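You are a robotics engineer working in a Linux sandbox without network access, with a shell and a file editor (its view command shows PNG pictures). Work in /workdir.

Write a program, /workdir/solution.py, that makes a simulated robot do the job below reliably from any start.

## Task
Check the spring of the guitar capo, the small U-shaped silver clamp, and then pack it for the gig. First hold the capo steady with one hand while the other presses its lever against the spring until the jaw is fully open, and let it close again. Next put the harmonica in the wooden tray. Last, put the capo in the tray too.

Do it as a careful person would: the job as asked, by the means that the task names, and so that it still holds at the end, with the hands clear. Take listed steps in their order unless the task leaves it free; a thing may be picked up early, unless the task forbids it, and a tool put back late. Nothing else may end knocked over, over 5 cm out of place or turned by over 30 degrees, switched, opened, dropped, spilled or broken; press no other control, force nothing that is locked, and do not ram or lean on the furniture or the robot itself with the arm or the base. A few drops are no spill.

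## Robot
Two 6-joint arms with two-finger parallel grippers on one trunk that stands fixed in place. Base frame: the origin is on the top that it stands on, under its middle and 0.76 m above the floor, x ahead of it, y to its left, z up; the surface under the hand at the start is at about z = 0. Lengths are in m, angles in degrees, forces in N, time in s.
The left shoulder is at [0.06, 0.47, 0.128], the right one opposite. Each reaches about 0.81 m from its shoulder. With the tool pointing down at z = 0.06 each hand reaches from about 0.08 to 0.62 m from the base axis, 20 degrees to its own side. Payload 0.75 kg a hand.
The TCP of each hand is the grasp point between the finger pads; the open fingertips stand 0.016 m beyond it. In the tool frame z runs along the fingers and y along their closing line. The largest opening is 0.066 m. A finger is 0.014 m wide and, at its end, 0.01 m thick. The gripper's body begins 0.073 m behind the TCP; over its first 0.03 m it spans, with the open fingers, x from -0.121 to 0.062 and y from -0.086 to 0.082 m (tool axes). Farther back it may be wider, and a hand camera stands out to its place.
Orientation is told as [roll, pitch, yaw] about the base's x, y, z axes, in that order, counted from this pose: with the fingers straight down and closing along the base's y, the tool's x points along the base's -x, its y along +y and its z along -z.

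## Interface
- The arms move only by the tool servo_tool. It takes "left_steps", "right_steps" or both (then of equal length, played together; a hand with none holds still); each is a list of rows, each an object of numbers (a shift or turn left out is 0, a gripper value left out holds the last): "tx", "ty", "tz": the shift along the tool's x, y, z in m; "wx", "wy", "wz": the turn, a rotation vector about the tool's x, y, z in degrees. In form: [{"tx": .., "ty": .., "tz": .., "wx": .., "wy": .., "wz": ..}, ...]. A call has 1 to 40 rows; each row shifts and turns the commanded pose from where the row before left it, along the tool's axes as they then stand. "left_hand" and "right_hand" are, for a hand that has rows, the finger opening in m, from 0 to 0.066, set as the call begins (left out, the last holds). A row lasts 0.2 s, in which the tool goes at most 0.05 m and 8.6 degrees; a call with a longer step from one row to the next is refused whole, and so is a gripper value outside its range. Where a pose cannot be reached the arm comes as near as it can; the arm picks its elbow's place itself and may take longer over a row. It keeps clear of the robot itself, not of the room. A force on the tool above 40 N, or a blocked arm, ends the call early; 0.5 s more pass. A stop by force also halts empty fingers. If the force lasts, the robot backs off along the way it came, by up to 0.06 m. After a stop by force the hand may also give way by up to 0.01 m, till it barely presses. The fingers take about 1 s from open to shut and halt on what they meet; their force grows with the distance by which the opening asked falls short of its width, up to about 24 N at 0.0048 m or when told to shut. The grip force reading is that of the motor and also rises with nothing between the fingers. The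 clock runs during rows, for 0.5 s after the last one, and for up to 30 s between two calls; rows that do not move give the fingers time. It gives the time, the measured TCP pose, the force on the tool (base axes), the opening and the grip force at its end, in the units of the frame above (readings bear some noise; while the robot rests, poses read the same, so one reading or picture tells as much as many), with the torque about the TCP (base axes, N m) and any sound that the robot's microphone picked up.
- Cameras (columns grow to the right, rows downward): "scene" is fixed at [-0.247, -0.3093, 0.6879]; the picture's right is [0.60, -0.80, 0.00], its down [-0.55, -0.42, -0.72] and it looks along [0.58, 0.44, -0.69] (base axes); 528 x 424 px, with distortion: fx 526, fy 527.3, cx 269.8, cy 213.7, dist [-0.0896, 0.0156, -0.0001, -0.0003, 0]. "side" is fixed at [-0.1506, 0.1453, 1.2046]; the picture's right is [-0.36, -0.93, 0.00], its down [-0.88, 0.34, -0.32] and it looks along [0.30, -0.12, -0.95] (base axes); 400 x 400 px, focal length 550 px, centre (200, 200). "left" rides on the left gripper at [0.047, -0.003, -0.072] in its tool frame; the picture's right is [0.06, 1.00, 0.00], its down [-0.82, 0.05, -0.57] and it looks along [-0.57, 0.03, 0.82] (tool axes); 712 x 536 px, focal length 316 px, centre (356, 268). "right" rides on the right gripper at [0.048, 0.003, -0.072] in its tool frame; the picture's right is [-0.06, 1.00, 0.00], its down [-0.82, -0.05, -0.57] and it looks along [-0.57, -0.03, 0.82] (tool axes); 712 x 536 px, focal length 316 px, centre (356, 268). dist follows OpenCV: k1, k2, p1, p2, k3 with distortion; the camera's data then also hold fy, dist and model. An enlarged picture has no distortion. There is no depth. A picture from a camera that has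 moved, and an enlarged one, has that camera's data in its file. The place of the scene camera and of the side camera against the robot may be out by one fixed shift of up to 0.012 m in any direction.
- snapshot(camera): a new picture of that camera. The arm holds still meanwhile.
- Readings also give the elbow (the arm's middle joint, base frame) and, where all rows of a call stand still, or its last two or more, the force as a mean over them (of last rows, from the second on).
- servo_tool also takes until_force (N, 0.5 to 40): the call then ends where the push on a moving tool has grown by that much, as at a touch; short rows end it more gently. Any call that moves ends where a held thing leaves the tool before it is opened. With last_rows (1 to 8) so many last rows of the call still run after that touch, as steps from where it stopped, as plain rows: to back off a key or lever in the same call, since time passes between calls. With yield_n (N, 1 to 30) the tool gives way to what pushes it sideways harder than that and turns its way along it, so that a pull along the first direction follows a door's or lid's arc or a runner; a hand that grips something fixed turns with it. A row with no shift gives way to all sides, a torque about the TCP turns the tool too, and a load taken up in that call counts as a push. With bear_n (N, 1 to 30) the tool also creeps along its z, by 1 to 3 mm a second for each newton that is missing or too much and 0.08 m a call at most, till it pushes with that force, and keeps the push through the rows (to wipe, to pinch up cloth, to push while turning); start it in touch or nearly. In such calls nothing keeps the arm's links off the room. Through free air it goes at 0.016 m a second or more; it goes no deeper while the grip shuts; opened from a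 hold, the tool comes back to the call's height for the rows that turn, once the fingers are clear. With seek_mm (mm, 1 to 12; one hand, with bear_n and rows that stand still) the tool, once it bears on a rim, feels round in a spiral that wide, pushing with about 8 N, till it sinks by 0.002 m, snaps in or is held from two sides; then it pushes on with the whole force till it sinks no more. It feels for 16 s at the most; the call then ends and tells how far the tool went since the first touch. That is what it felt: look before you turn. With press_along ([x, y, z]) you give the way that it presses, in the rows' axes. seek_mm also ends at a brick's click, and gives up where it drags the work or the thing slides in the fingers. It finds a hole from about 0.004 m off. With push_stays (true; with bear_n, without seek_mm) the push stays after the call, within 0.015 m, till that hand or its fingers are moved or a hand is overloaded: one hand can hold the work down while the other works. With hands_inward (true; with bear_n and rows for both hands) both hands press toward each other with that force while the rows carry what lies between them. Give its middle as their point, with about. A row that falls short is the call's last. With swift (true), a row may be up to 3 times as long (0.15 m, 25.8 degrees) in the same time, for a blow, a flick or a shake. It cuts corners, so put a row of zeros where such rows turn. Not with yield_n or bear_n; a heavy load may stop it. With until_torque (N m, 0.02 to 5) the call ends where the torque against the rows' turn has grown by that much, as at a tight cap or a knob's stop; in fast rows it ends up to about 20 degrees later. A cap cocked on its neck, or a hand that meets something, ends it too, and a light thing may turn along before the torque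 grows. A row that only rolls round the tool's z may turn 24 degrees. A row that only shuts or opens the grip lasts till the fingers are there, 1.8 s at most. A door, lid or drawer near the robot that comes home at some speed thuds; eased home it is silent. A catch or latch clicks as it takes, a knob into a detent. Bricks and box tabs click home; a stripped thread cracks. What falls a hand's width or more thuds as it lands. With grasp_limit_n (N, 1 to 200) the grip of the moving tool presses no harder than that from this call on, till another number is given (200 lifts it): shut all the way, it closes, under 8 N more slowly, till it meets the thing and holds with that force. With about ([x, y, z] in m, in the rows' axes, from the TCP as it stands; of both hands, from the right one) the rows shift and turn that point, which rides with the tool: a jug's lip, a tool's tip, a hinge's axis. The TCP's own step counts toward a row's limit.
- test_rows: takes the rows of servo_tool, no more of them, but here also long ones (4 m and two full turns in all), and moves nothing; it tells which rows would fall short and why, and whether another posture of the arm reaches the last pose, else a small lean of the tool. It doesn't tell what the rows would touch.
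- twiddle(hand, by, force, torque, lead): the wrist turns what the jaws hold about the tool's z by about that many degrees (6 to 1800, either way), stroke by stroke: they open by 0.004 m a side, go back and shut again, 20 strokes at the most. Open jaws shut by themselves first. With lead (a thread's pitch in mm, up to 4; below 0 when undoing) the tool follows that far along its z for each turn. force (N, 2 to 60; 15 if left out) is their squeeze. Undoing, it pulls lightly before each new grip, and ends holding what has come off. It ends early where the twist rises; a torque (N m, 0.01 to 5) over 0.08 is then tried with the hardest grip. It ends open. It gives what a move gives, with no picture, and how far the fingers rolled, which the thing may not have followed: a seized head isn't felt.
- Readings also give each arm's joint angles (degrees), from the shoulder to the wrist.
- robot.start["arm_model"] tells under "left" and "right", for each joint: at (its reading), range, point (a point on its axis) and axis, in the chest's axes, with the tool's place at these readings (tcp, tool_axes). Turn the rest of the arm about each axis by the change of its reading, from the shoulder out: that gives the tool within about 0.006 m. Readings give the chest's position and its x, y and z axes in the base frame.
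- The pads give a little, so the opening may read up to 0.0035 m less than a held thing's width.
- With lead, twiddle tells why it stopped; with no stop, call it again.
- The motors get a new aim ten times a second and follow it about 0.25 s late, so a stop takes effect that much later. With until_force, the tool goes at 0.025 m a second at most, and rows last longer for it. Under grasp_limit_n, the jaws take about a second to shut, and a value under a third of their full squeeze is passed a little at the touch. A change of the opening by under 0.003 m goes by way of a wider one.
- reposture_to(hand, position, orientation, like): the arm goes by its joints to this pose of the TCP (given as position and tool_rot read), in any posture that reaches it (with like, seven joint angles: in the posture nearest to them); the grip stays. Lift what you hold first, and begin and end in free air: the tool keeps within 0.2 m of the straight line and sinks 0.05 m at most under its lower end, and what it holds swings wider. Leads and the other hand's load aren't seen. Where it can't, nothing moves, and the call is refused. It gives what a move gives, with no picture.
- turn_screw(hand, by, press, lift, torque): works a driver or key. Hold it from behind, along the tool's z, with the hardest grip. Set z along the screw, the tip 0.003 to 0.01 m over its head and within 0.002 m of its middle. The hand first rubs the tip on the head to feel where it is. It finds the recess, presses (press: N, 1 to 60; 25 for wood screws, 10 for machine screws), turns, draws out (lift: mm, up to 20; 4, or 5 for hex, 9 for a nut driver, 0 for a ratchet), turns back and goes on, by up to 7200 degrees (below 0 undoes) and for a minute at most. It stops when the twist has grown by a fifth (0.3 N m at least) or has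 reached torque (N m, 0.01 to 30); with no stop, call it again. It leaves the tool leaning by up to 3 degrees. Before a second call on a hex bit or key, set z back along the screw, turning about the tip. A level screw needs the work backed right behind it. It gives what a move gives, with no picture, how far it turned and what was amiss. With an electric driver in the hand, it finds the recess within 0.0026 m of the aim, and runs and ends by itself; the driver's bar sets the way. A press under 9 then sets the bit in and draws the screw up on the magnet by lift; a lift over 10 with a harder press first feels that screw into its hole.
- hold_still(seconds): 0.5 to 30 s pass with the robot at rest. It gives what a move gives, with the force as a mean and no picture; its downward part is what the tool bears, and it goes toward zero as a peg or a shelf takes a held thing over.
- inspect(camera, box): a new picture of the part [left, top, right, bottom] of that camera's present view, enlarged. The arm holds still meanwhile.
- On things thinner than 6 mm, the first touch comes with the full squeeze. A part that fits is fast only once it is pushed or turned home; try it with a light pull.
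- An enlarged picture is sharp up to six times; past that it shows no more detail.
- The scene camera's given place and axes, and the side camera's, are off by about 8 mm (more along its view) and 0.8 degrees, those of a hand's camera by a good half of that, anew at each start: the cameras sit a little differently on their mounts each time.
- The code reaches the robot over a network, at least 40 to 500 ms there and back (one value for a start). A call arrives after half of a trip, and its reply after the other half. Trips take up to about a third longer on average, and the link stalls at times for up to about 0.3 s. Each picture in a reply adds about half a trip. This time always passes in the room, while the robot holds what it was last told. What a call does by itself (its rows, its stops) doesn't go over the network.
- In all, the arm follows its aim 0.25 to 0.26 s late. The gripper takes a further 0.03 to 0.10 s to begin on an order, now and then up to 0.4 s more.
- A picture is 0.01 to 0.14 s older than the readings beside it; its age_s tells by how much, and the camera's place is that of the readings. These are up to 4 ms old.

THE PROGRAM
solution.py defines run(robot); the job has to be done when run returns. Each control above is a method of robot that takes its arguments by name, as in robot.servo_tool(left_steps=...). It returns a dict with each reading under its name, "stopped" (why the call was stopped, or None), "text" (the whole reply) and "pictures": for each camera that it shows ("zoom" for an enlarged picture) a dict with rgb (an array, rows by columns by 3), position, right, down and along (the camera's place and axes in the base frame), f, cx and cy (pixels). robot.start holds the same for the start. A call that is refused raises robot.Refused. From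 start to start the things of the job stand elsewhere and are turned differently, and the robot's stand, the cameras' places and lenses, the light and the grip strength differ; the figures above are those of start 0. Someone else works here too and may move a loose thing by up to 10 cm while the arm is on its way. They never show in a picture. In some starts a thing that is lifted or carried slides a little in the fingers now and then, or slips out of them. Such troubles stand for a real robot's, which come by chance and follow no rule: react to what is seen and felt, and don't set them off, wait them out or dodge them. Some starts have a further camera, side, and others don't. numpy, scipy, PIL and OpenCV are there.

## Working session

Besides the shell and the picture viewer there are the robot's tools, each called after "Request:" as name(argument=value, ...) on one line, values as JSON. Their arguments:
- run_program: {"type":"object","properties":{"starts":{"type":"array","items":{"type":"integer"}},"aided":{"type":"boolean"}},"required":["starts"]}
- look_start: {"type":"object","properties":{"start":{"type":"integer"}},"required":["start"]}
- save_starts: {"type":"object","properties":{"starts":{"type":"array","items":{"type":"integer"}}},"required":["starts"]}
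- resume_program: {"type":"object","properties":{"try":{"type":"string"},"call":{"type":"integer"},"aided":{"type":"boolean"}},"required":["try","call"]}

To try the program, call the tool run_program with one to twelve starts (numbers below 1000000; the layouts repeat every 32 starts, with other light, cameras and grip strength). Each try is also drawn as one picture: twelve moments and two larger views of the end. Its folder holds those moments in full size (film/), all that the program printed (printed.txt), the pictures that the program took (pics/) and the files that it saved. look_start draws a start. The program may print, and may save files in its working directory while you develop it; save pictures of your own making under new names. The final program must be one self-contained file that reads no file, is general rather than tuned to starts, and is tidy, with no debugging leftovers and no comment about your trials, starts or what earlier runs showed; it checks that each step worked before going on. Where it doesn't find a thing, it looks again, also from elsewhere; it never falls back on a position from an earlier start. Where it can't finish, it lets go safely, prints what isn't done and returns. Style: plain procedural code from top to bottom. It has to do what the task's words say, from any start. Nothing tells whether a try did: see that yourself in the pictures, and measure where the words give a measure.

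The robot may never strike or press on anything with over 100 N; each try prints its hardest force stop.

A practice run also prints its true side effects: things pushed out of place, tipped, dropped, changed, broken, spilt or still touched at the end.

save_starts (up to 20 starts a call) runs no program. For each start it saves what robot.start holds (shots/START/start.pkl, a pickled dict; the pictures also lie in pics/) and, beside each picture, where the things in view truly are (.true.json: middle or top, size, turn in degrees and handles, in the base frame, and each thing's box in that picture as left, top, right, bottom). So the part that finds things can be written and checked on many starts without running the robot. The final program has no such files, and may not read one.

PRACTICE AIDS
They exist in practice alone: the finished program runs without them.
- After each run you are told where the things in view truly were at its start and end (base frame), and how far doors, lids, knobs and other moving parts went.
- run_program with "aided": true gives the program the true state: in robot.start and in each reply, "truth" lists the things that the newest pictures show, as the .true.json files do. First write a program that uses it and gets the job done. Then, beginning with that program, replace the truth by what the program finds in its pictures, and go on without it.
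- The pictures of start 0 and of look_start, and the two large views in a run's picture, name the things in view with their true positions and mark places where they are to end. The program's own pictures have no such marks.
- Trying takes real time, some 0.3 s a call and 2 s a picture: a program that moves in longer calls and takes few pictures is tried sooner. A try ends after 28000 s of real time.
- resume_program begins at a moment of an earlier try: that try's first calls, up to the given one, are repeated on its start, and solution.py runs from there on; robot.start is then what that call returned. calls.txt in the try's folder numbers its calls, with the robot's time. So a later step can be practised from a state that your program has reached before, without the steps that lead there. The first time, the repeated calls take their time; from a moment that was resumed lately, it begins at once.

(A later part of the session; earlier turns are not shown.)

```bash
cd /workdir; for s in 45 47 55; do echo "== $s"; grep -v "^ *[0-9.]* *move\|GAP" runs/041_start$s/log.txt | cut -c1-120 | grep "MY DROP\|< choose\|< come_down\|STOPPED\|< seen_in\|< set_down\|fingers left 0.0000\|SOUND" | cut -c1-100| head -50; done
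```

```text
== 45
  21.2    < choose_grip (-3.6 0.0 24.5 | 180.0 0.0 -0.0)
  33.0    < come_down False
  41.6    < choose_grip (-3.6 0.0 24.5 | 180.0 0.0 -0.0)
  50.5    < come_down False
  59.4    < choose_grip (-3.6 0.0 24.5 | 180.0 0.0 -0.0)
  71.8    < come_down True
  74.2    fingers left 0.0000 0.0271 33.1
  84.0     MY DROP left [-11.  48.  99.]
  88.0     fingers left 0.0000 0.0 25.7
  90.2    < choose_grip (3.6 4.0 26.8 | -166.0 0.0 -180.0)
 103.2    < come_down True
 105.6    fingers left 0.0000 0.0284 33.0
 109.3    MY DROP left [ 14. -29.  65.]
 113.3    fingers left 0.0000 0.0003 23.6
 118.0    < choose_grip (3.6 0.0 24.5 | 180.0 0.0 180.0)
 130.8    < come_down True
 133.0    fingers left 0.0000 0.0273 33.6
 136.8    MY DROP left [ 16. -37.  60.]
 140.8    fingers left 0.0000 0.0001 25.0
 144.6    < choose_grip (-3.6 -5.9 27.6 | -159.0 0.0 -0.0)
 157.8    < come_down True
 160.4    fingers left 0.0000 0.0001 25.9
 168.7    < choose_grip (-3.6 0.0 24.5 | 180.0 0.0 -0.0)
 184.0    < come_down False
 190.3    < choose_grip (3.6 0.0 24.5 | 180.0 0.0 180.0)
 206.7    < come_down False
 212.9    < choose_grip (-3.6 0.0 24.5 | 180.0 0.0 -0.0)
 228.1    < come_down False
 234.4    < choose_grip (-3.6 0.0 24.5 | 180.0 0.0 -0.0)
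 251.0    < come_down False
 257.2    < choose_grip (3.6 0.0 24.5 | 180.0 0.0 180.0)
 272.3    < come_down False
 278.4    < choose_grip (3.6 0.0 24.5 | 180.0 0.0 180.0)
 295.0    < come_down False
 301.0    < choose_grip (3.6 0.0 24.5 | 180.0 0.0 180.0)
 317.2    < come_down False
 323.5    < choose_grip (-3.6 0.0 24.5 | 180.0 0.0 -0.0)
 339.8    < come_down False
 345.9    < choose_grip (-3.6 0.0 24.5 | 180.0 0.0 -0.0)
 360.8    < come_down False
 369.9   < seen_in_tray (15.9 -44.2 6.0 | 0.0 0.0 178.9)
== 47
  19.3    < choose_grip (-3.6 0.0 24.5 | 180.0 0.0 -0.0)
  33.4    < come_down True
  35.8    fingers left 0.0000 0.0272 25.2
  44.5     MY DROP left [-21.  53.  98.]
  49.4     fingers left 0.0000 0.0001 19.1
  51.7    < choose_grip (3.6 0.0 24.5 | 180.0 0.0 180.0)
  67.2    < come_down False
  73.3    < choose_grip (-3.6 0.0 24.5 | 180.0 0.0 -0.0)
  88.4    < come_down True
  95.3    fingers left 0.0000 0.0333 25.0
 102.0    < choose_grip (-3.6 0.0 24.5 | 180.0 0.0 -0.0)
 117.5    < come_down False
 123.8    < choose_grip (3.6 0.0 24.5 | 180.0 0.0 180.0)
 139.0    < come_down False
 145.2    < choose_grip (-3.6 0.0 24.5 | 180.0 0.0 -0.0)
 156.9    < come_down True
 163.8    fingers left 0.0000 0.0335 25.0
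 171.0    < choose_grip (-3.6 0.0 24.5 | 180.0 0.0 -0.0)
 186.9    < come_down False
 193.2    < choose_grip (3.6 0.0 24.5 | 180.0 0.0 180.0)
 210.3    < come_down False
 216.5    < choose_grip (3.6 0.0 24.5 | 180.0 0.0 180.0)
 233.2    < come_down False
 239.5    < choose_grip (-3.6 0.0 24.5 | 180.0 0.0 -0.0)
 254.8    < come_down False
 261.2    < choose_grip (3.6 0.0 24.5 | 180.0 0.0 180.0)
 276.8    < come_down True
 283.6    fingers left 0.0000 0.0332 25.2
 294.8   < seen_in_tray (-25.3 -43.7 6.0 | 0.0 0.0 2.1)
== 55
  15.1    < choose_grip (3.6 0.0 24.5 | 180.0 0.0 180.0)
  24.8    < come_down False
  31.2    < choose_grip (-3.6 0.0 24.5 | 180.0 0.0 -0.0)
  41.9    < come_down True
  44.3    fingers left 0.0000 0.0272 32.7
  52.5     MY DROP left [12. 63. 99.]
  56.5     fingers left 0.0000 0.0 25.0
  58.8    < choose_grip (3.6 0.0 24.5 | 180.0 0.0 180.0)
  69.7    < come_down True
  72.1    fingers left 0.0000 0.0271 33.1
  79.3     MY DROP left [-22.  63. 101.]
  83.3     fingers left 0.0000 0.0 24.6
  85.5    < choose_grip (-3.6 0.0 24.5 | 180.0 0.0 -0.0)
  98.1    < come_down True
 100.5    fingers left 0.0000 0.0272 32.8
 108.2     MY DROP left [-39.  45.  99.]
 112.2     fingers left 0.0000 0.0 25.3
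 114.4    < choose_grip (-3.6 0.0 24.5 | 180.0 0.0 -0.0)
 131.2    < come_down False
 137.3    < choose_grip (3.6 0.0 24.5 | 180.0 0.0 180.0)
 152.1    < come_down True
 158.9    fingers left 0.0000 0.0334 33.0
 165.8    < choose_grip (-3.6 0.0 24.5 | 180.0 0.0 -0.0)
 180.7    < come_down True
 187.5    fingers left 0.0000 0.0331 33.1
 194.4    < choose_grip (-3.6 0.0 24.5 | 180.0 0.0 -0.0)
 207.9    < come_down True
 214.7    fingers left 0.0000 0.0335 32.9
 221.6    < choose_grip (-3.6 0.0 24.5 | 180.0 0.0 -0.0)
 236.8    < come_down True
 243.6    fingers left 0.0000 0.0334 33.4
 250.5    < choose_grip (-3.6 0.0 24.5 | 180.0 0.0 -0.0)
 264.2    < come_down True
 271.0    fingers left 0.0000 0.0333 33.0
 277.9    < choose_grip (3.6 0.0 24.5 | 180.0 0.0 180.0)
 293.1    < come_down False
 299.4    < choose_grip (-3.6 0.0 24.5 | 180.0 0.0 -0.0)
 314.8    < come_down False
 320.8    < choose_grip (-3.6 0.0 24.5 | 180.0 0.0 -0.0)
 336.0    < come_down False
 342.1    < choose_grip (3.6 0.0 24.5 | 180.0 0.0 180.0)
 358.7    < come_down False
 367.8   < seen_in_tray (8.7 -39.5 6.0 | 0.0 0.0 -178.3)
```

```bash
cd /workdir; sh mk.sh dev/dbg.py; python -c "import ast;ast.parse(open('solution.py').read())"; cat rep.py
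```

```text
import sys,glob,re,os
for d in sorted(glob.glob('runs/%s_*'%sys.argv[1]),key=lambda x:int(x.split('start')[1])):
    if not os.path.exists(d+'/log.txt'): continue
    T=open(d+'/log.txt').read().split('\n');c=lambda k:sum(k in l for l in T)
    print(d,'| t',T[-2].split()[0],'search',c('> search'),'downF',c('< come_down False'),'enter',c('> enter_capo'),'enterF',c('< enter_capo False'),'trayF',c('< hover_over_tray False'),'setdown',c('> set_down'),'seenF',c('< seen_in_tray None'),'jaw',[l.split()[-1][:4] for l in T if '< jaw_angle' in l])
    m={}
    for l in T:
        r=re.search(r'FIT \d+ (\w+).* m ([\d.]+) s ([\d.]+)',l)
        if r: m.setdefault(r[1],[]).append(r[2][1:] if r[2][0]=='0' else '1')
    print('   m',*['%s:%s'%(k[0],' '.join(sorted(v)[:3])) for k,v in m.items()],'| in tray',*[' '.join(l.split()[3:5]+l.split()[-1:]) for l in T if '< seen_in_tray (' in l])
    on=False;w=[]
    for l in T:
        if '> press_lever' in l: on=True
        if on and 'fingers left' in l: w.append((float(l.split()[3]),float(l.split()[4])))
        if '< press_lever' in l:
            on=False
            if w: print('   press first %.1f max %.1f/%.1f last %.1f/%.1f'%tuple(1e3*x for x in (w[0][1],max(w)[1],max(w)[0],w[-2][1],w[-2][0])),end='')
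            w=[]
    h=[(l.split()[0],re.findall(r'[-\d.]+',l.split('held (')[1])) for l in T if '< measure_held' in l]
    print('  held x/z/tilt',*['%.0f/%.0f/%.0f'%(float(v[0]),float(v[2]),float(v[4])) for t,v in h])
    for l in T:
        if 'STOPPED' in l: print('   ',' '.join(l.split())[:110])
```

Request:
run_program(starts=[102,104,108,110,116,118,121,122,123,127])

```text
start 102: the program ran to its end; ended at 412 s after 209 calls; force stops 0; side effects: none; picture: runs/042_start102/film.png
truly, at the start (base frame, m): guitar capo middle [0.384, -0.078, 0.006], turned -34.0 degrees; capo jaw middle [0.376, -0.089, 0.006], turned to -0.0 degrees (shut 0.0, open 25.0); harmonica middle [0.178, 0.319, 0.011], turned -17.0 degrees; wooden tray top [0.22, 0.03, 0.006], turned 0.0 degrees; drive gain knob middle [0.216, -0.148, 0.043], turned to 135.0 degrees (shut 0.0, open 270.0); aa battery middle [0.35, 0.0, 0.007], turned 0.0 degrees; drive tone knob middle [0.216, -0.182, 0.043], turned to 135.0 degrees (shut 0.0, open 270.0); patch lead plug middle [0.249, -0.181, 0.018], turned -90.0 degrees; patch lead middle [0.308, -0.225, 0.011]; wooden tray middle [0.22, 0.03, 0.023], turned 0.0 degrees; drive pedal middle [0.18, -0.165, 0.018], turned -90.0 degrees; drive pedal footswitch middle [0.144, -0.165, 0.046], slid to -0.0 (shut 0.0, open 0.002); echo time knob middle [0.216, -0.268, 0.043], turned to 135.0 degrees (shut 0.0, open 270.0); patch lead plug middle [0.249, -0.269, 0.018], turned -90.0 degrees; echo mix knob middle [0.216, -0.302, 0.043], turned to 135.0 degrees (shut 0.0, open 270.0); power strip switch middle [0.552, 0.365, 0.04], turned to 12.0 degrees (shut -12.0, open 12.0)
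truly, at the end (base frame, m): guitar capo middle [0.274, 0.02, 0.012], turned 132.0 degrees; capo jaw middle [0.284, 0.03, 0.012], turned to -0.0 degrees (shut 0.0, open 25.0); harmonica middle [0.188, 0.03, 0.017], turned 42.0 degrees; wooden tray top [0.22, 0.03, 0.006], turned 0.0 degrees; patch lead middle [0.308, -0.225, 0.011]; patch lead plug middle [0.249, -0.269, 0.018], turned -90.0 degrees; echo time knob middle [0.216, -0.268, 0.043], turned to 135.0 degrees (shut 0.0, open 270.0); patch lead plug middle [0.249, -0.181, 0.018], turned -90.0 degrees; drive tone knob middle [0.216, -0.182, 0.043], turned to 135.0 degrees (shut 0.0, open 270.0); echo mix knob middle [0.216, -0.302, 0.043], turned to 135.0 degrees (shut 0.0, open 270.0); drive gain knob middle [0.216, -0.148, 0.043], turned to 135.0 degrees (shut 0.0, open 270.0); echo pedal middle [0.18, -0.285, 0.018], turned -90.0 degrees; pick tin middle [0.32, 0.52, 0.012], turned 0.0 degrees; guitar pick middle [0.305, 0.519, 0.005], turned 0.0 degrees; drive pedal middle [0.18, -0.165, 0.018], turned -90.0 degrees; guitar pick middle [0.335, 0.521, 0.005], turned -180.0 degrees
truly, parts that move: capo jaw turns from 0 (shut) to 25 (open) degrees: -0 at the start, -0 to 25 on the way, -0 at the end; drive gain knob turns from 0 (shut) to 270 (open) degrees: 135 at the start, 135 to 135 on the way, 135 at the end; drive tone knob turns from 0 (shut) to 270 (open) degrees: 135 at the start, 135 to 135 on the way, 135 at the end; drive pedal footswitch slides from 0 (shut) to 2 (open) mm: -0 at the start, -0 to -0 on the way, -0 at the end; echo time knob turns from 0 (shut) to 270 (open) degrees: 135 at the start, 135 to 135 on the way, 135 at the end; echo mix knob turns from 0 (shut) to 270 (open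) degrees: 135 at the start, 135 to 135 on the way, 135 at the end; power strip switch turns from -12 (shut) to 12 (open) degrees: 12 at the start, 12 to 12 on the way, 12 at the end; echo pedal footswitch slides from 0 (shut) to 2 (open) mm: -0 at the start, -0 to -0 on the way, -0 at the end
All done.

start 104: the program ran to its end; ended at 290 s after 112 calls; force stops 0; side effects: none; picture: runs/042_start104/film.png
truly, at the start (base frame, m): guitar capo middle [0.388, -0.003, 0.006], turned -19.0 degrees; capo jaw middle [0.383, -0.016, 0.006], turned to -0.0 degrees (shut 0.0, open 25.0); harmonica middle [0.19, 0.235, 0.011], turned 30.0 degrees; wooden tray top [0.17, 0.03, 0.006], turned 0.0 degrees; aa battery middle [0.3, 0.0, 0.007], turned 0.0 degrees; drive gain knob middle [0.166, -0.148, 0.043], turned to 135.0 degrees (shut 0.0, open 270.0); patch lead plug middle [0.199, -0.181, 0.018], turned -90.0 degrees; patch lead middle [0.258, -0.225, 0.011]; drive tone knob middle [0.166, -0.182, 0.043], turned to 135.0 degrees (shut 0.0, open 270.0); wooden tray middle [0.17, 0.03, 0.023], turned 0.0 degrees; drive pedal middle [0.13, -0.165, 0.018], turned -90.0 degrees; patch lead plug middle [0.199, -0.269, 0.018], turned -90.0 degrees; echo time knob middle [0.166, -0.268, 0.043], turned to 135.0 degrees (shut 0.0, open 270.0); echo mix knob middle [0.166, -0.302, 0.043], turned to 135.0 degrees (shut 0.0, open 270.0); echo pedal middle [0.13, -0.285, 0.018], turned -90.0 degrees; power strip switch middle [0.502, 0.365, 0.04], turned to 12.0 degrees (shut -12.0, open 12.0)
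truly, at the end (base frame, m): guitar capo middle [0.215, 0.024, 0.012], turned 134.0 degrees; capo jaw middle [0.226, 0.034, 0.012], turned to -0.0 degrees (shut 0.0, open 25.0); harmonica middle [0.136, 0.031, 0.017], turned -139.0 degrees; wooden tray top [0.17, 0.03, 0.006], turned 0.0 degrees; patch lead middle [0.258, -0.225, 0.011]; patch lead plug middle [0.199, -0.269, 0.018], turned -90.0 degrees; power strip switch middle [0.502, 0.365, 0.04], turned to 12.0 degrees (shut -12.0, open 12.0); patch lead plug middle [0.199, -0.181, 0.018], turned -90.0 degrees; echo time knob middle [0.166, -0.268, 0.043], turned to 135.0 degrees (shut 0.0, open 270.0); drive tone knob middle [0.166, -0.182, 0.043], turned to 135.0 degrees (shut 0.0, open 270.0); echo mix knob middle [0.166, -0.302, 0.043], turned to 135.0 degrees (shut 0.0, open 270.0); drive gain knob middle [0.166, -0.148, 0.043], turned to 135.0 degrees (shut 0.0, open 270.0); pick tin middle [0.27, 0.52, 0.012], turned 0.0 degrees; guitar pick middle [0.285, 0.521, 0.005], turned -180.0 degrees; guitar pick middle [0.255, 0.519, 0.005], turned 0.0 degrees; echo pedal middle [0.13, -0.285, 0.018], turned -90.0 degrees
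truly, parts that move: capo jaw turns from 0 (shut) to 25 (open) degrees: -0 at the start, -0 to 25 on the way, -0 at the end; drive gain knob turns from 0 (shut) to 270 (open) degrees: 135 at the start, 135 to 135 on the way, 135 at the end; drive tone knob turns from 0 (shut) to 270 (open) degrees: 135 at the start, 135 to 135 on the way, 135 at the end; echo time knob turns from 0 (shut) to 270 (open) degrees: 135 at the start, 135 to 135 on the way, 135 at the end; echo mix knob turns from 0 (shut) to 270 (open) degrees: 135 at the start, 135 to 135 on the way, 135 at the end; power strip switch turns from -12 (shut) to 12 (open) degrees: 12 at the start, 12 to 12 on the way, 12 at the end; echo pedal footswitch slides from 0 (shut) to 2 (open) mm: -0 at the start, -0 to -0 on the way, -0 at the end; drive pedal footswitch slides from 0 (shut) to 2 (open) mm: -0 at the start, -0 to -0 on the way, -0 at the end
All done.

start 108: the program ran to its end; ended at 263 s after 122 calls; force stops 0; side effects: none; picture: runs/042_start108/film.png
truly, at the start (base frame, m): guitar capo middle [0.418, -0.18, 0.006], turned -119.0 degrees; capo jaw middle [0.405, -0.173, 0.006], turned to -0.0 degrees (shut 0.0, open 25.0); harmonica middle [0.096, 0.249, 0.011], turned -54.0 degrees; wooden tray top [0.17, 0.03, 0.006], turned 0.0 degrees; patch lead middle [0.258, -0.225, 0.011]; patch lead plug middle [0.199, -0.181, 0.018], turned -90.0 degrees; aa battery middle [0.3, 0.0, 0.007], turned 0.0 degrees; drive tone knob middle [0.166, -0.182, 0.043], turned to 135.0 degrees (shut 0.0, open 270.0); drive gain knob middle [0.166, -0.148, 0.043], turned to 135.0 degrees (shut 0.0, open 270.0); patch lead plug middle [0.199, -0.269, 0.018], turned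 -90.0 degrees; echo time knob middle [0.166, -0.268, 0.043], turned to 135.0 degrees (shut 0.0, open 270.0); echo mix knob middle [0.166, -0.302, 0.043], turned to 135.0 degrees (shut 0.0, open 270.0); power strip switch middle [0.502, 0.365, 0.04], turned to 12.0 degrees (shut -12.0, open 12.0); drive pedal middle [0.13, -0.165, 0.018], turned -90.0 degrees; wooden tray middle [0.17, 0.03, 0.023], turned 0.0 degrees; drive pedal footswitch middle [0.094, -0.165, 0.046], slid to -0.0 (shut 0.0, open 0.002)
truly, at the end (base frame, m): guitar capo middle [0.221, 0.024, 0.012], turned 131.0 degrees; capo jaw middle [0.232, 0.033, 0.012], turned to -0.0 degrees (shut 0.0, open 25.0); harmonica middle [0.14, 0.031, 0.017], turned 42.0 degrees; wooden tray top [0.17, 0.03, 0.006], turned 0.0 degrees; patch lead middle [0.258, -0.225, 0.011]; patch lead plug middle [0.199, -0.269, 0.018], turned -90.0 degrees; power strip switch middle [0.502, 0.365, 0.04], turned to 12.0 degrees (shut -12.0, open 12.0); patch lead plug middle [0.199, -0.181, 0.018], turned -90.0 degrees; echo time knob middle [0.166, -0.268, 0.043], turned to 135.0 degrees (shut 0.0, open 270.0); drive tone knob middle [0.166, -0.182, 0.043], turned to 135.0 degrees (shut 0.0, open 270.0); echo mix knob middle [0.166, -0.302, 0.043], turned to 135.0 degrees (shut 0.0, open 270.0); pick tin middle [0.27, 0.52, 0.012], turned 0.0 degrees; drive gain knob middle [0.166, -0.148, 0.043], turned to 135.0 degrees (shut 0.0, open 270.0); guitar pick middle [0.255, 0.519, 0.005], turned 0.0 degrees; echo pedal middle [0.13, -0.285, 0.018], turned -90.0 degrees; aa battery middle [0.3, 0.0, 0.007], turned 0.0 degrees
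truly, parts that move: capo jaw turns from 0 (shut) to 25 (open) degrees: -0 at the start, -0 to 25 on the way, -0 at the end; drive tone knob turns from 0 (shut) to 270 (open) degrees: 135 at the start, 135 to 135 on the way, 135 at the end; drive gain knob turns from 0 (shut) to 270 (open) degrees: 135 at the start, 135 to 135 on the way, 135 at the end; echo time knob turns from 0 (shut) to 270 (open) degrees: 135 at the start, 135 to 135 on the way, 135 at the end; echo mix knob turns from 0 (shut) to 270 (open) degrees: 135 at the start, 135 to 135 on the way, 135 at the end; power strip switch turns from -12 (shut) to 12 (open) degrees: 12 at the start, 12 to 12 on the way, 12 at the end; drive pedal footswitch slides from 0 (shut) to 2 (open) mm: -0 at the start, -0 to -0 on the way, -0 at the end; echo pedal footswitch slides from 0 (shut) to 2 (open) mm: -0 at the start, -0 to -0 on the way, -0 at the end
All done.

start 110: the program ran to its end; ended at 250 s after 123 calls; force stops 0; side effects: none; picture: runs/042_start110/film.png
truly, at the start (base frame, m): guitar capo middle [0.284, -0.05, 0.006], turned -115.0 degrees; capo jaw middle [0.272, -0.043, 0.006], turned to -0.0 degrees (shut 0.0, open 25.0); harmonica middle [0.099, 0.277, 0.011], turned 134.0 degrees; wooden tray top [0.17, 0.08, 0.006], turned 0.0 degrees; aa battery middle [0.3, 0.05, 0.007], turned 0.0 degrees; drive gain knob middle [0.166, -0.098, 0.043], turned to 135.0 degrees (shut 0.0, open 270.0); patch lead plug middle [0.199, -0.131, 0.018], turned -90.0 degrees; patch lead middle [0.258, -0.175, 0.011]; drive tone knob middle [0.166, -0.132, 0.043], turned to 135.0 degrees (shut 0.0, open 270.0); wooden tray middle [0.17, 0.08, 0.023], turned 0.0 degrees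; drive pedal middle [0.13, -0.115, 0.018], turned -90.0 degrees; patch lead plug middle [0.199, -0.219, 0.018], turned -90.0 degrees; drive pedal footswitch middle [0.094, -0.115, 0.046], slid to -0.0 (shut 0.0, open 0.002); echo time knob middle [0.166, -0.218, 0.043], turned to 135.0 degrees (shut 0.0, open 270.0); echo mix knob middle [0.166, -0.252, 0.043], turned to 135.0 degrees (shut 0.0, open 270.0); echo pedal middle [0.13, -0.235, 0.018], turned -90.0 degrees
truly, at the end (base frame, m): guitar capo middle [0.219, 0.072, 0.012], turned 130.0 degrees; capo jaw middle [0.23, 0.081, 0.012], turned to -0.0 degrees (shut 0.0, open 25.0); harmonica middle [0.138, 0.082, 0.017], turned -139.0 degrees; wooden tray top [0.17, 0.08, 0.006], turned 0.0 degrees; patch lead middle [0.258, -0.175, 0.011]; patch lead plug middle [0.199, -0.219, 0.018], turned -90.0 degrees; echo mix knob middle [0.166, -0.252, 0.043], turned to 135.0 degrees (shut 0.0, open 270.0); echo time knob middle [0.166, -0.218, 0.043], turned to 135.0 degrees (shut 0.0, open 270.0); patch lead plug middle [0.199, -0.131, 0.018], turned -90.0 degrees; drive tone knob middle [0.166, -0.132, 0.043], turned to 135.0 degrees (shut 0.0, open 270.0); drive gain knob middle [0.166, -0.098, 0.043], turned to 135.0 degrees (shut 0.0, open 270.0); echo pedal middle [0.13, -0.235, 0.018], turned -90.0 degrees; echo pedal footswitch middle [0.094, -0.235, 0.046], slid to -0.0 (shut 0.0, open 0.002); wooden tray middle [0.17, 0.08, 0.023], turned 0.0 degrees; aa battery middle [0.3, 0.05, 0.007], turned 0.0 degrees; drive pedal middle [0.13, -0.115, 0.018], turned -90.0 degrees
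truly, parts that move: capo jaw turns from 0 (shut) to 25 (open) degrees: -0 at the start, -0 to 25 on the way, -0 at the end; drive gain knob turns from 0 (shut) to 270 (open) degrees: 135 at the start, 135 to 135 on the way, 135 at the end; drive tone knob turns from 0 (shut) to 270 (open) degrees: 135 at the start, 135 to 135 on the way, 135 at the end; drive pedal footswitch slides from 0 (shut) to 2 (open) mm: -0 at the start, -0 to -0 on the way, -0 at the end; echo time knob turns from 0 (shut) to 270 (open) degrees: 135 at the start, 135 to 135 on the way, 135 at the end; echo mix knob turns from 0 (shut) to 270 (open) degrees: 135 at the start, 135 to 135 on the way, 135 at the end; echo pedal footswitch slides from 0 (shut) to 2 (open) mm: -0 at the start, -0 to -0 on the way, -0 at the end; power strip switch turns from -12 (shut) to 12 (open) degrees: 12 at the start, 12 to 12 on the way, 12 at the end
All done.

start 116: the program ran to its end; ended at 342 s after 148 calls; force stops 0; side effects: none; picture: runs/042_start116/film.png
truly, at the start (base frame, m): guitar capo middle [0.388, -0.054, 0.006], turned 63.0 degrees; capo jaw middle [0.4, -0.061, 0.006], turned to -0.0 degrees (shut 0.0, open 25.0); harmonica middle [0.288, 0.238, 0.011], turned -130.0 degrees; wooden tray top [0.17, 0.03, 0.006], turned 0.0 degrees; aa battery middle [0.3, 0.0, 0.007], turned 0.0 degrees; drive gain knob middle [0.166, -0.148, 0.043], turned to 135.0 degrees (shut 0.0, open 270.0); patch lead plug middle [0.199, -0.181, 0.018], turned -90.0 degrees; patch lead middle [0.258, -0.225, 0.011]; drive tone knob middle [0.166, -0.182, 0.043], turned to 135.0 degrees (shut 0.0, open 270.0); wooden tray middle [0.17, 0.03, 0.023], turned 0.0 degrees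; drive pedal middle [0.13, -0.165, 0.018], turned -90.0 degrees; drive pedal footswitch middle [0.094, -0.165, 0.046], slid to -0.0 (shut 0.0, open 0.002); guitar pick middle [0.285, 0.521, 0.005], turned -180.0 degrees; pick tin middle [0.27, 0.52, 0.012], turned 0.0 degrees; guitar pick middle [0.255, 0.519, 0.005], turned 0.0 degrees
truly, at the end (base frame, m): guitar capo middle [0.217, 0.02, 0.012], turned 129.0 degrees; capo jaw middle [0.229, 0.028, 0.012], turned to -0.0 degrees (shut 0.0, open 25.0); harmonica middle [0.135, 0.027, 0.017], turned 40.0 degrees; wooden tray top [0.169, 0.029, 0.006], turned -1.0 degrees; patch lead middle [0.258, -0.225, 0.011]; patch lead plug middle [0.199, -0.269, 0.018], turned -90.0 degrees; patch lead plug middle [0.199, -0.181, 0.018], turned -90.0 degrees; echo time knob middle [0.166, -0.268, 0.043], turned to 135.0 degrees (shut 0.0, open 270.0); drive tone knob middle [0.166, -0.182, 0.043], turned to 135.0 degrees (shut 0.0, open 270.0); echo mix knob middle [0.166, -0.302, 0.043], turned to 135.0 degrees (shut 0.0, open 270.0); pick tin middle [0.27, 0.52, 0.012], turned 0.0 degrees; guitar pick middle [0.285, 0.521, 0.005], turned -180.0 degrees; drive gain knob middle [0.166, -0.148, 0.043], turned to 135.0 degrees (shut 0.0, open 270.0); guitar pick middle [0.255, 0.519, 0.005], turned 0.0 degrees; echo pedal middle [0.13, -0.285, 0.018], turned -90.0 degrees; aa battery middle [0.3, 0.0, 0.007], turned 0.0 degrees
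truly, parts that move: capo jaw turns from 0 (shut) to 25 (open) degrees: -0 at the start, -0 to 25 on the way, -0 at the end; drive gain knob turns from 0 (shut) to 270 (open) degrees: 135 at the start, 135 to 135 on the way, 135 at the end; drive tone knob turns from 0 (shut) to 270 (open) degrees: 135 at the start, 135 to 135 on the way, 135 at the end; drive pedal footswitch slides from 0 (shut) to 2 (open) mm: -0 at the start, -0 to -0 on the way, -0 at the end; echo time knob turns from 0 (shut) to 270 (open) degrees: 135 at the start, 135 to 135 on the way, 135 at the end; echo mix knob turns from 0 (shut) to 270 (open) degrees: 135 at the start, 135 to 135 on the way, 135 at the end; power strip switch turns from -12 (shut) to 12 (open) degrees: 12 at the start, 12 to 12 on the way, 12 at the end; echo pedal footswitch slides from 0 (shut) to 2 (open) mm: -0 at the start, -0 to -0 on the way, -0 at the end
All done.

start 118: the program ran to its end; ended at 341 s after 171 calls; force stops 0; side effects: none; picture: runs/042_start118/film.png
truly, at the start (base frame, m): guitar capo middle [0.384, -0.153, 0.006], turned -1.0 degrees; capo jaw middle [0.383, -0.167, 0.006], turned to -0.0 degrees (shut 0.0, open 25.0); harmonica middle [0.228, 0.314, 0.011], turned -129.0 degrees; wooden tray top [0.17, 0.08, 0.006], turned 0.0 degrees; patch lead middle [0.258, -0.175, 0.011]; patch lead plug middle [0.199, -0.131, 0.018], turned -90.0 degrees; drive tone knob middle [0.166, -0.132, 0.043], turned to 135.0 degrees (shut 0.0, open 270.0); drive gain knob middle [0.166, -0.098, 0.043], turned to 135.0 degrees (shut 0.0, open 270.0); patch lead plug middle [0.199, -0.219, 0.018], turned -90.0 degrees; echo time knob middle [0.166, -0.218, 0.043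], turned to 135.0 degrees (shut 0.0, open 270.0); echo mix knob middle [0.166, -0.252, 0.043], turned to 135.0 degrees (shut 0.0, open 270.0); aa battery middle [0.3, 0.05, 0.007], turned 0.0 degrees; drive pedal middle [0.13, -0.115, 0.018], turned -90.0 degrees; drive pedal footswitch middle [0.094, -0.115, 0.046], slid to -0.0 (shut 0.0, open 0.002); echo pedal middle [0.13, -0.235, 0.018], turned -90.0 degrees; echo pedal footswitch middle [0.094, -0.235, 0.046], slid to -0.0 (shut 0.0, open 0.002)
truly, at the end (base frame, m): guitar capo middle [0.225, 0.078, 0.012], turned 130.0 degrees; capo jaw middle [0.237, 0.087, 0.012], turned to -0.0 degrees (shut 0.0, open 25.0); harmonica middle [0.14, 0.08, 0.017], turned 42.0 degrees; wooden tray top [0.172, 0.082, 0.006], turned 1.0 degrees; patch lead middle [0.258, -0.175, 0.011]; patch lead plug middle [0.199, -0.219, 0.018], turned -90.0 degrees; echo mix knob middle [0.166, -0.252, 0.043], turned to 135.0 degrees (shut 0.0, open 270.0); echo time knob middle [0.166, -0.218, 0.043], turned to 135.0 degrees (shut 0.0, open 270.0); patch lead plug middle [0.199, -0.131, 0.018], turned -90.0 degrees; drive tone knob middle [0.166, -0.132, 0.043], turned to 135.0 degrees (shut 0.0, open 270.0); drive gain knob middle [0.166, -0.098, 0.043], turned to 135.0 degrees (shut 0.0, open 270.0); echo pedal middle [0.13, -0.235, 0.018], turned -90.0 degrees; pick tin middle [0.27, 0.57, 0.012], turned 0.0 degrees; echo pedal footswitch middle [0.094, -0.235, 0.046], slid to -0.0 (shut 0.0, open 0.002); wooden tray middle [0.172, 0.082, 0.023], turned 1.0 degrees; aa battery middle [0.3, 0.05, 0.007], turned 0.0 degrees
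truly, parts that move: capo jaw turns from 0 (shut) to 25 (open) degrees: -0 at the start, -0 to 25 on the way, -0 at the end; drive tone knob turns from 0 (shut) to 270 (open) degrees: 135 at the start, 135 to 135 on the way, 135 at the end; drive gain knob turns from 0 (shut) to 270 (open) degrees: 135 at the start, 135 to 135 on the way, 135 at the end; echo time knob turns from 0 (shut) to 270 (open) degrees: 135 at the start, 135 to 135 on the way, 135 at the end; echo mix knob turns from 0 (shut) to 270 (open) degrees: 135 at the start, 135 to 135 on the way, 135 at the end; drive pedal footswitch slides from 0 (shut) to 2 (open) mm: -0 at the start, -0 to -0 on the way, -0 at the end; echo pedal footswitch slides from 0 (shut) to 2 (open) mm: -0 at the start, -0 to -0 on the way, -0 at the end; power strip switch turns from -12 (shut) to 12 (open) degrees: 12 at the start, 12 to 12 on the way, 12 at the end
All done.

start 121: the program ran to its end; ended at 267 s after 124 calls; force stops 0; side effects: none; picture: runs/042_start121/film.png
truly, at the start (base frame, m): guitar capo middle [0.386, -0.172, 0.006], turned 108.0 degrees; capo jaw middle [0.399, -0.168, 0.006], turned to -0.0 degrees (shut 0.0, open 25.0); harmonica middle [0.345, 0.161, 0.011], turned -11.0 degrees; wooden tray top [0.22, 0.03, 0.006], turned 0.0 degrees; aa battery middle [0.35, 0.0, 0.007], turned 0.0 degrees; patch lead middle [0.308, -0.225, 0.011]; wooden tray middle [0.22, 0.03, 0.023], turned 0.0 degrees; patch lead plug middle [0.249, -0.181, 0.018], turned -90.0 degrees; drive tone knob middle [0.216, -0.182, 0.043], turned to 135.0 degrees (shut 0.0, open 270.0); patch lead plug middle [0.249, -0.269, 0.018], turned -90.0 degrees; echo time knob middle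 [0.216, -0.268, 0.043], turned to 135.0 degrees (shut 0.0, open 270.0); drive gain knob middle [0.216, -0.148, 0.043], turned to 135.0 degrees (shut 0.0, open 270.0); echo mix knob middle [0.216, -0.302, 0.043], turned to 135.0 degrees (shut 0.0, open 270.0); drive pedal middle [0.18, -0.165, 0.018], turned -90.0 degrees; echo pedal middle [0.18, -0.285, 0.018], turned -90.0 degrees; drive pedal footswitch middle [0.144, -0.165, 0.046], slid to -0.0 (shut 0.0, open 0.002)
truly, at the end (base frame, m): guitar capo middle [0.273, 0.017, 0.012], turned 134.0 degrees; capo jaw middle [0.283, 0.027, 0.012], turned to -0.0 degrees (shut 0.0, open 25.0); harmonica middle [0.19, 0.024, 0.017], turned 41.0 degrees; wooden tray top [0.22, 0.03, 0.006], turned 0.0 degrees; patch lead middle [0.308, -0.225, 0.011]; patch lead plug middle [0.249, -0.269, 0.018], turned -90.0 degrees; echo time knob middle [0.216, -0.268, 0.043], turned to 135.0 degrees (shut 0.0, open 270.0); patch lead plug middle [0.249, -0.181, 0.018], turned -90.0 degrees; echo mix knob middle [0.216, -0.302, 0.043], turned to 135.0 degrees (shut 0.0, open 270.0); drive tone knob middle [0.216, -0.182, 0.043], turned to 135.0 degrees (shut 0.0, open 270.0); drive gain knob middle [0.216, -0.148, 0.043], turned to 135.0 degrees (shut 0.0, open 270.0); echo pedal middle [0.18, -0.285, 0.018], turned -90.0 degrees; pick tin middle [0.32, 0.52, 0.012], turned 0.0 degrees; drive pedal middle [0.18, -0.165, 0.018], turned -90.0 degrees; echo pedal footswitch middle [0.144, -0.285, 0.046], slid to -0.0 (shut 0.0, open 0.002); guitar pick middle [0.305, 0.519, 0.005], turned 0.0 degrees
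truly, parts that move: capo jaw turns from 0 (shut) to 25 (open) degrees: -0 at the start, -0 to 25 on the way, -0 at the end; drive tone knob turns from 0 (shut) to 270 (open) degrees: 135 at the start, 135 to 135 on the way, 135 at the end; echo time knob turns from 0 (shut) to 270 (open) degrees: 135 at the start, 135 to 135 on the way, 135 at the end; drive gain knob turns from 0 (shut) to 270 (open) degrees: 135 at the start, 135 to 135 on the way, 135 at the end; echo mix knob turns from 0 (shut) to 270 (open) degrees: 135 at the start, 135 to 135 on the way, 135 at the end; drive pedal footswitch slides from 0 (shut) to 2 (open) mm: -0 at the start, -0 to -0 on the way, -0 at the end; echo pedal footswitch slides from 0 (shut) to 2 (open) mm: -0 at the start, -0 to -0 on the way, -0 at the end; power strip switch turns from -12 (shut) to 12 (open) degrees: 12 at the start, 12 to 12 on the way, 12 at the end
All done.

start 122: the program ran to its end; ended at 324 s after 143 calls; force stops 0; side effects: none; picture: runs/042_start122/film.png
truly, at the start (base frame, m): guitar capo middle [0.355, -0.1, 0.006], turned 169.0 degrees; capo jaw middle [0.359, -0.086, 0.006], turned to -0.0 degrees (shut 0.0, open 25.0); harmonica middle [0.299, 0.302, 0.011], turned 82.0 degrees; wooden tray top [0.17, 0.03, 0.006], turned 0.0 degrees; aa battery middle [0.3, 0.0, 0.007], turned 0.0 degrees; drive gain knob middle [0.166, -0.148, 0.043], turned to 135.0 degrees (shut 0.0, open 270.0); patch lead plug middle [0.199, -0.181, 0.018], turned -90.0 degrees; patch lead middle [0.258, -0.225, 0.011]; drive tone knob middle [0.166, -0.182, 0.043], turned to 135.0 degrees (shut 0.0, open 270.0); power strip switch middle [0.502, 0.365, 0.04], turned to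 12.0 degrees (shut -12.0, open 12.0); wooden tray middle [0.17, 0.03, 0.023], turned 0.0 degrees; patch lead plug middle [0.199, -0.269, 0.018], turned -90.0 degrees; drive pedal middle [0.13, -0.165, 0.018], turned -90.0 degrees; echo time knob middle [0.166, -0.268, 0.043], turned to 135.0 degrees (shut 0.0, open 270.0); drive pedal footswitch middle [0.094, -0.165, 0.046], slid to -0.0 (shut 0.0, open 0.002); echo mix knob middle [0.166, -0.302, 0.043], turned to 135.0 degrees (shut 0.0, open 270.0)
truly, at the end (base frame, m): guitar capo middle [0.225, 0.029, 0.012], turned 127.0 degrees; capo jaw middle [0.236, 0.037, 0.012], turned to -0.0 degrees (shut 0.0, open 25.0); harmonica middle [0.137, 0.031, 0.017], turned -139.0 degrees; wooden tray top [0.17, 0.03, 0.006], turned 0.0 degrees; patch lead middle [0.258, -0.225, 0.011]; power strip switch middle [0.502, 0.365, 0.04], turned to 12.0 degrees (shut -12.0, open 12.0); patch lead plug middle [0.199, -0.269, 0.018], turned -90.0 degrees; patch lead plug middle [0.199, -0.181, 0.018], turned -90.0 degrees; echo time knob middle [0.166, -0.268, 0.043], turned to 135.0 degrees (shut 0.0, open 270.0); echo mix knob middle [0.166, -0.302, 0.043], turned to 135.0 degrees (shut 0.0, open 270.0); drive tone knob middle [0.166, -0.182, 0.043], turned to 135.0 degrees (shut 0.0, open 270.0); pick tin middle [0.27, 0.52, 0.012], turned 0.0 degrees; guitar pick middle [0.285, 0.521, 0.005], turned -180.0 degrees; drive gain knob middle [0.166, -0.148, 0.043], turned to 135.0 degrees (shut 0.0, open 270.0); echo pedal middle [0.13, -0.285, 0.018], turned -90.0 degrees; drive pedal middle [0.13, -0.165, 0.018], turned -90.0 degrees
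truly, parts that move: capo jaw turns from 0 (shut) to 25 (open) degrees: -0 at the start, -0 to 25 on the way, -0 at the end; drive gain knob turns from 0 (shut) to 270 (open) degrees: 135 at the start, 135 to 135 on the way, 135 at the end; drive tone knob turns from 0 (shut) to 270 (open) degrees: 135 at the start, 135 to 135 on the way, 135 at the end; power strip switch turns from -12 (shut) to 12 (open) degrees: 12 at the start, 12 to 12 on the way, 12 at the end; echo time knob turns from 0 (shut) to 270 (open) degrees: 135 at the start, 135 to 135 on the way, 135 at the end; drive pedal footswitch slides from 0 (shut) to 2 (open) mm: -0 at the start, -0 to -0 on the way, -0 at the end; echo mix knob turns from 0 (shut) to 270 (open) degrees: 135 at the start, 135 to 135 on the way, 135 at the end
All done.

start 123: the program ran to its end; ended at 266 s after 119 calls; force stops 0; side effects: none; picture: runs/042_start123/film.png
truly, at the start (base frame, m): guitar capo middle [0.424, -0.167, 0.006], turned 146.0 degrees; capo jaw middle [0.432, -0.155, 0.006], turned to -0.0 degrees (shut 0.0, open 25.0); harmonica middle [0.259, 0.17, 0.011], turned 88.0 degrees; wooden tray top [0.22, -0.02, 0.006], turned 0.0 degrees; patch lead middle [0.308, -0.275, 0.011]; patch lead plug middle [0.249, -0.231, 0.018], turned -90.0 degrees; drive gain knob middle [0.216, -0.198, 0.043], turned to 135.0 degrees (shut 0.0, open 270.0); drive tone knob middle [0.216, -0.232, 0.043], turned to 135.0 degrees (shut 0.0, open 270.0); aa battery middle [0.35, -0.05, 0.007], turned 0.0 degrees; wooden tray middle [0.22, -0.02, 0.023], turned 0.0 degrees; patch lead plug middle [0.249, -0.319, 0.018], turned -90.0 degrees; echo time knob middle [0.216, -0.318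, 0.043], turned to 135.0 degrees (shut 0.0, open 270.0); drive pedal middle [0.18, -0.215, 0.018], turned -90.0 degrees; echo mix knob middle [0.216, -0.352, 0.043], turned to 135.0 degrees (shut 0.0, open 270.0); drive pedal footswitch middle [0.144, -0.215, 0.046], slid to -0.0 (shut 0.0, open 0.002); echo pedal middle [0.18, -0.335, 0.018], turned -90.0 degrees
truly, at the end (base frame, m): guitar capo middle [0.27, -0.028, 0.012], turned 135.0 degrees; capo jaw middle [0.281, -0.019, 0.012], turned to -0.0 degrees (shut 0.0, open 25.0); harmonica middle [0.189, -0.016, 0.017], turned -139.0 degrees; wooden tray top [0.22, -0.02, 0.006], turned 0.0 degrees; patch lead middle [0.308, -0.275, 0.011]; patch lead plug middle [0.249, -0.231, 0.018], turned -90.0 degrees; drive tone knob middle [0.216, -0.232, 0.043], turned to 135.0 degrees (shut 0.0, open 270.0); drive gain knob middle [0.216, -0.198, 0.043], turned to 135.0 degrees (shut 0.0, open 270.0); patch lead plug middle [0.249, -0.319, 0.018], turned -90.0 degrees; echo time knob middle [0.216, -0.318, 0.043], turned to 135.0 degrees (shut 0.0, open 270.0); echo mix knob middle [0.216, -0.352, 0.043], turned to 135.0 degrees (shut 0.0, open 270.0); drive pedal middle [0.18, -0.215, 0.018], turned -90.0 degrees; aa battery middle [0.35, -0.05, 0.007], turned 0.0 degrees; drive pedal footswitch middle [0.144, -0.215, 0.046], slid to -0.0 (shut 0.0, open 0.002); echo pedal middle [0.18, -0.335, 0.018], turned -90.0 degrees; echo pedal footswitch middle [0.144, -0.335, 0.046], slid to -0.0 (shut 0.0, open 0.002)
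truly, parts that move: capo jaw turns from 0 (shut) to 25 (open) degrees: -0 at the start, -0 to 25 on the way, -0 at the end; drive gain knob turns from 0 (shut) to 270 (open) degrees: 135 at the start, 135 to 135 on the way, 135 at the end; drive tone knob turns from 0 (shut) to 270 (open) degrees: 135 at the start, 135 to 135 on the way, 135 at the end; echo time knob turns from 0 (shut) to 270 (open) degrees: 135 at the start, 135 to 135 on the way, 135 at the end; echo mix knob turns from 0 (shut) to 270 (open) degrees: 135 at the start, 135 to 135 on the way, 135 at the end; drive pedal footswitch slides from 0 (shut) to 2 (open) mm: -0 at the start, -0 to -0 on the way, -0 at the end; echo pedal footswitch slides from 0 (shut) to 2 (open) mm: -0 at the start, -0 to -0 on the way, -0 at the end; power strip switch turns from -12 (shut) to 12 (open) degrees: 12 at the start, 12 to 12 on the way, 12 at the end
All done.

start 127: the program ran to its end; ended at 239 s after 113 calls; force stops 0; side effects: none; picture: runs/042_start127/film.png
truly, at the start (base frame, m): guitar capo middle [0.362, -0.129, 0.006], turned 92.0 degrees; capo jaw middle [0.377, -0.128, 0.006], turned to -0.0 degrees (shut 0.0, open 25.0); harmonica middle [0.238, 0.194, 0.011], turned 135.0 degrees; wooden tray top [0.17, 0.03, 0.006], turned 0.0 degrees; drive gain knob middle [0.166, -0.148, 0.043], turned to 135.0 degrees (shut 0.0, open 270.0); drive tone knob middle [0.166, -0.182, 0.043], turned to 135.0 degrees (shut 0.0, open 270.0); patch lead plug middle [0.199, -0.181, 0.018], turned -90.0 degrees; patch lead middle [0.258, -0.225, 0.011]; aa battery middle [0.3, 0.0, 0.007], turned 0.0 degrees; drive pedal middle [0.13, -0.165, 0.018], turned -90.0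 degrees; drive pedal footswitch middle [0.094, -0.165, 0.046], slid to -0.0 (shut 0.0, open 0.002); echo time knob middle [0.166, -0.268, 0.043], turned to 135.0 degrees (shut 0.0, open 270.0); patch lead plug middle [0.199, -0.269, 0.018], turned -90.0 degrees; wooden tray middle [0.17, 0.03, 0.023], turned 0.0 degrees; echo mix knob middle [0.166, -0.302, 0.043], turned to 135.0 degrees (shut 0.0, open 270.0); echo pedal middle [0.13, -0.285, 0.018], turned -90.0 degrees
truly, at the end (base frame, m): guitar capo middle [0.219, 0.025, 0.012], turned 134.0 degrees; capo jaw middle [0.229, 0.035, 0.012], turned to -0.0 degrees (shut 0.0, open 25.0); harmonica middle [0.135, 0.033, 0.017], turned -139.0 degrees; wooden tray top [0.17, 0.03, 0.006], turned 0.0 degrees; patch lead middle [0.258, -0.225, 0.011]; patch lead plug middle [0.199, -0.269, 0.018], turned -90.0 degrees; power strip switch middle [0.502, 0.365, 0.04], turned to 12.0 degrees (shut -12.0, open 12.0); patch lead plug middle [0.199, -0.181, 0.018], turned -90.0 degrees; echo time knob middle [0.166, -0.268, 0.043], turned to 135.0 degrees (shut 0.0, open 270.0); echo mix knob middle [0.166, -0.302, 0.043], turned to 135.0 degrees (shut 0.0, open 270.0); drive tone knob middle [0.166, -0.182, 0.043], turned to 135.0 degrees (shut 0.0, open 270.0); pick tin middle [0.27, 0.52, 0.012], turned 0.0 degrees; drive gain knob middle [0.166, -0.148, 0.043], turned to 135.0 degrees (shut 0.0, open 270.0); guitar pick middle [0.255, 0.519, 0.005], turned 0.0 degrees; echo pedal middle [0.13, -0.285, 0.018], turned -90.0 degrees; drive pedal middle [0.13, -0.165, 0.018], turned -90.0 degrees
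truly, parts that move: capo jaw turns from 0 (shut) to 25 (open) degrees: -0 at the start, -0 to 25 on the way, -0 at the end; drive gain knob turns from 0 (shut) to 270 (open) degrees: 135 at the start, 135 to 135 on the way, 135 at the end; drive tone knob turns from 0 (shut) to 270 (open) degrees: 135 at the start, 135 to 135 on the way, 135 at the end; drive pedal footswitch slides from 0 (shut) to 2 (open) mm: -0 at the start, -0 to -0 on the way, -0 at the end; echo time knob turns from 0 (shut) to 270 (open) degrees: 135 at the start, 135 to 135 on the way, 135 at the end; echo mix knob turns from 0 (shut) to 270 (open) degrees: 135 at the start, 135 to 135 on the way, 135 at the end; echo pedal footswitch slides from 0 (shut) to 2 (open) mm: -0 at the start, -0 to -0 on the way, -0 at the end; power strip switch turns from -12 (shut) to 12 (open) degrees: 12 at the start, 12 to 12 on the way, 12 at the end
All done.
```

```bash
cd /workdir; rm -rf dev_042; cp -r dev dev_042; python rep.py 042 | cut -c1-260
```

```text
runs/042_start102 | t 411.9 search 4 downF 0 enter 3 enterF 1 trayF 0 setdown 2 seenF 0 jaw ['-0.0', '-0.0', '26.6', '0.48']
   m t:.90 .91 .91 c:.51 .72 .72 h:.73 .74 .75 | in tray (-33.2 1.5 40.5) (52.5 -9.1 134.4)
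   press first 7.2 max 20.1/20.0 last 14.6/14.0   press first 3.9 max 20.4/29.9 last 4.1/8.0  held x/z/tilt 12/19/-9 13/19/-13 14/20/-12 14/20/-13 14/20/-12 14/20/-11 13/20/-11 14/20/-11 13/20/-11 13/20/-11 -4/24/-1 -3/23/-1 -3/23/-1 12/21/-10 16/18/-20 15/19/
runs/042_start104 | t 290.0 search 4 downF 0 enter 1 enterF 0 trayF 0 setdown 2 seenF 0 jaw ['25.4', '1.52']
   m t:.89 .91 .91 c:.86 .86 .88 h:.72 .77 .86 | in tray (-33.2 0.4 41.0) (44.6 -5.8 134.2)
   press first 4.2 max 19.3/26.6 last 5.0/8.0  held x/z/tilt 12/18/-3 15/20/-15 10/21/-10 10/22/-7 -4/24/-0 -4/23/0 -4/23/0 9/21/-8 9/21/-8 10/21/-9
runs/042_start108 | t 263.2 search 5 downF 1 enter 1 enterF 0 trayF 0 setdown 2 seenF 0 jaw ['24.6', '0.36']
   m t:.88 .89 .91 c:.05 .34 .58 h:.70 .71 .80 | in tray (-31.9 1.4 40.9) (50.6 -6.1 130.2)
   press first 4.5 max 19.9/26.6 last 4.9/8.0  held x/z/tilt 11/18/-1 11/18/-1 11/18/-1 11/18/-2 -4/24/-0 -3/23/0 -2/24/1 11/19/-2 11/18/-2 11/18/-3
runs/042_start110 | t 249.7 search 4 downF 0 enter 1 enterF 0 trayF 0 setdown 2 seenF 0 jaw ['24.4', '1.66']
   m t:.90 .91 .91 c:.67 .80 .87 h:.71 .72 .76 | in tray (-32.5 0.6 40.3) (47.7 -8.4 130.0)
   press first 4.2 max 21.0/29.9 last 4.5/8.0  held x/z/tilt 13/17/-5 13/17/-5 15/15/-8 14/17/-8 3/26/3 2/28/2 2/29/2 7/20/-9 7/21/-10 8/20/-12
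runs/042_start116 | t 341.6 search 6 downF 2 enter 1 enterF 0 trayF 0 setdown 2 seenF 0 jaw ['25.0', '2.10']
   m t:.87 .88 .90 c:.12 .23 .33 h:.60 .71 .71 | in tray (-35.7 0.3 40.1) (47.7 -8.1 128.9)
   press first 3.3 max 19.8/29.9 last 3.5/8.0  held x/z/tilt 12/18/-2 12/18/-2 13/18/-3 13/20/1 -3/24/0 -3/24/2 -3/24/2 -3/24/2 12/19/-2 13/18/-3 12/19/-3
runs/042_start118 | t 341.4 search 5 downF 1 enter 2 enterF 1 trayF 0 setdown 2 seenF 0 jaw ['0.89', '24.2', '0.23']
   m t:.89 .90 .92 c:.08 .37 .46 h:.66 .73 .77 | in tray (-30.6 2.0 40.0) (52.2 -5.7 128.4)
   press first 3.6 max 18.2/26.6 last 4.4/8.0  held x/z/tilt 13/18/-8 13/18/-8 13/18/-6 13/18/-6 13/18/-5 12/19/-5 12/18/-4 -3/25/-0 -2/25/-0 -3/26/-1 12/18/-5 12/19/-4 12/19/-5
runs/042_start121 | t 266.5 search 5 downF 1 enter 1 enterF 0 trayF 0 setdown 2 seenF 0 jaw ['23.5', '0.85']
   m t:.79 .90 .91 c:.09 .32 .45 h:.77 .78 .79 | in tray (-30.6 -5.8 39.2) (51.6 -12.4 134.1)
   press first 4.6 max 21.3/29.9 last 4.9/8.0  held x/z/tilt 12/18/-2 12/19/-6 12/18/-3 11/18/-1 -4/24/0 -4/24/1 -4/24/1 -4/24/1 12/20/-3 13/20/-5
runs/042_start122 | t 324.4 search 6 downF 1 enter 1 enterF 0 trayF 1 setdown 2 seenF 0 jaw ['26.6', '1.34']
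   m t:.46 .87 .89 c:.07 .35 .50 h:.61 .67 .73 | in tray (-30.5 0.6 40.7) (53.9 -1.6 126.4)
   press first 4.4 max 21.7/29.9 last 4.6/8.0  held x/z/tilt 10/17/-0 9/17/0 10/21/-1 11/21/-2 -2/24/-0 -4/26/-1 -4/27/-1 -4/27/-1 14/17/-4 16/23/-12 18/22/-17 19/21/-20
    253.6 STOPPED stopped in row 6 (right hand): the held thing left the tool; the commanded pose is now the measu
runs/042_start123 | t 266.3 search 4 downF 0 enter 1 enterF 0 trayF 0 setdown 2 seenF 0 jaw ['25.7', '0.50']
   m t:.90 .91 .96 c:.82 .84 .85 h:.59 .62 .77 | in tray (-28.4 4.9 41.2) (49.5 -8.4 135.2)
   press first 2.2 max 17.5/29.9 last 3.4/9.7  held x/z/tilt 11/19/0 11/18/1 13/21/-3 12/22/-3 -4/25/1 -4/28/1 -5/29/1 -5/29/0 12/22/-4 12/21/-5
runs/042_start127 | t 238.9 search 4 downF 0 enter 1 enterF 0 trayF 0 setdown 2 seenF 0 jaw ['24.6', '0.24']
   m t:.90 .90 .92 c:.82 .87 .89 h:.61 .64 .71 | in tray (-31.6 4.1 40.4) (47.8 -5.2 133.0)
   press first 4.3 max 21.5/29.9 last 4.4/8.0  held x/z/tilt 14/18/-4 14/18/-4 12/20/-6 12/20/-7 -2/24/1 -1/25/2 -1/25/2 11/20/-10 13/22/-12 13/22/-13
```

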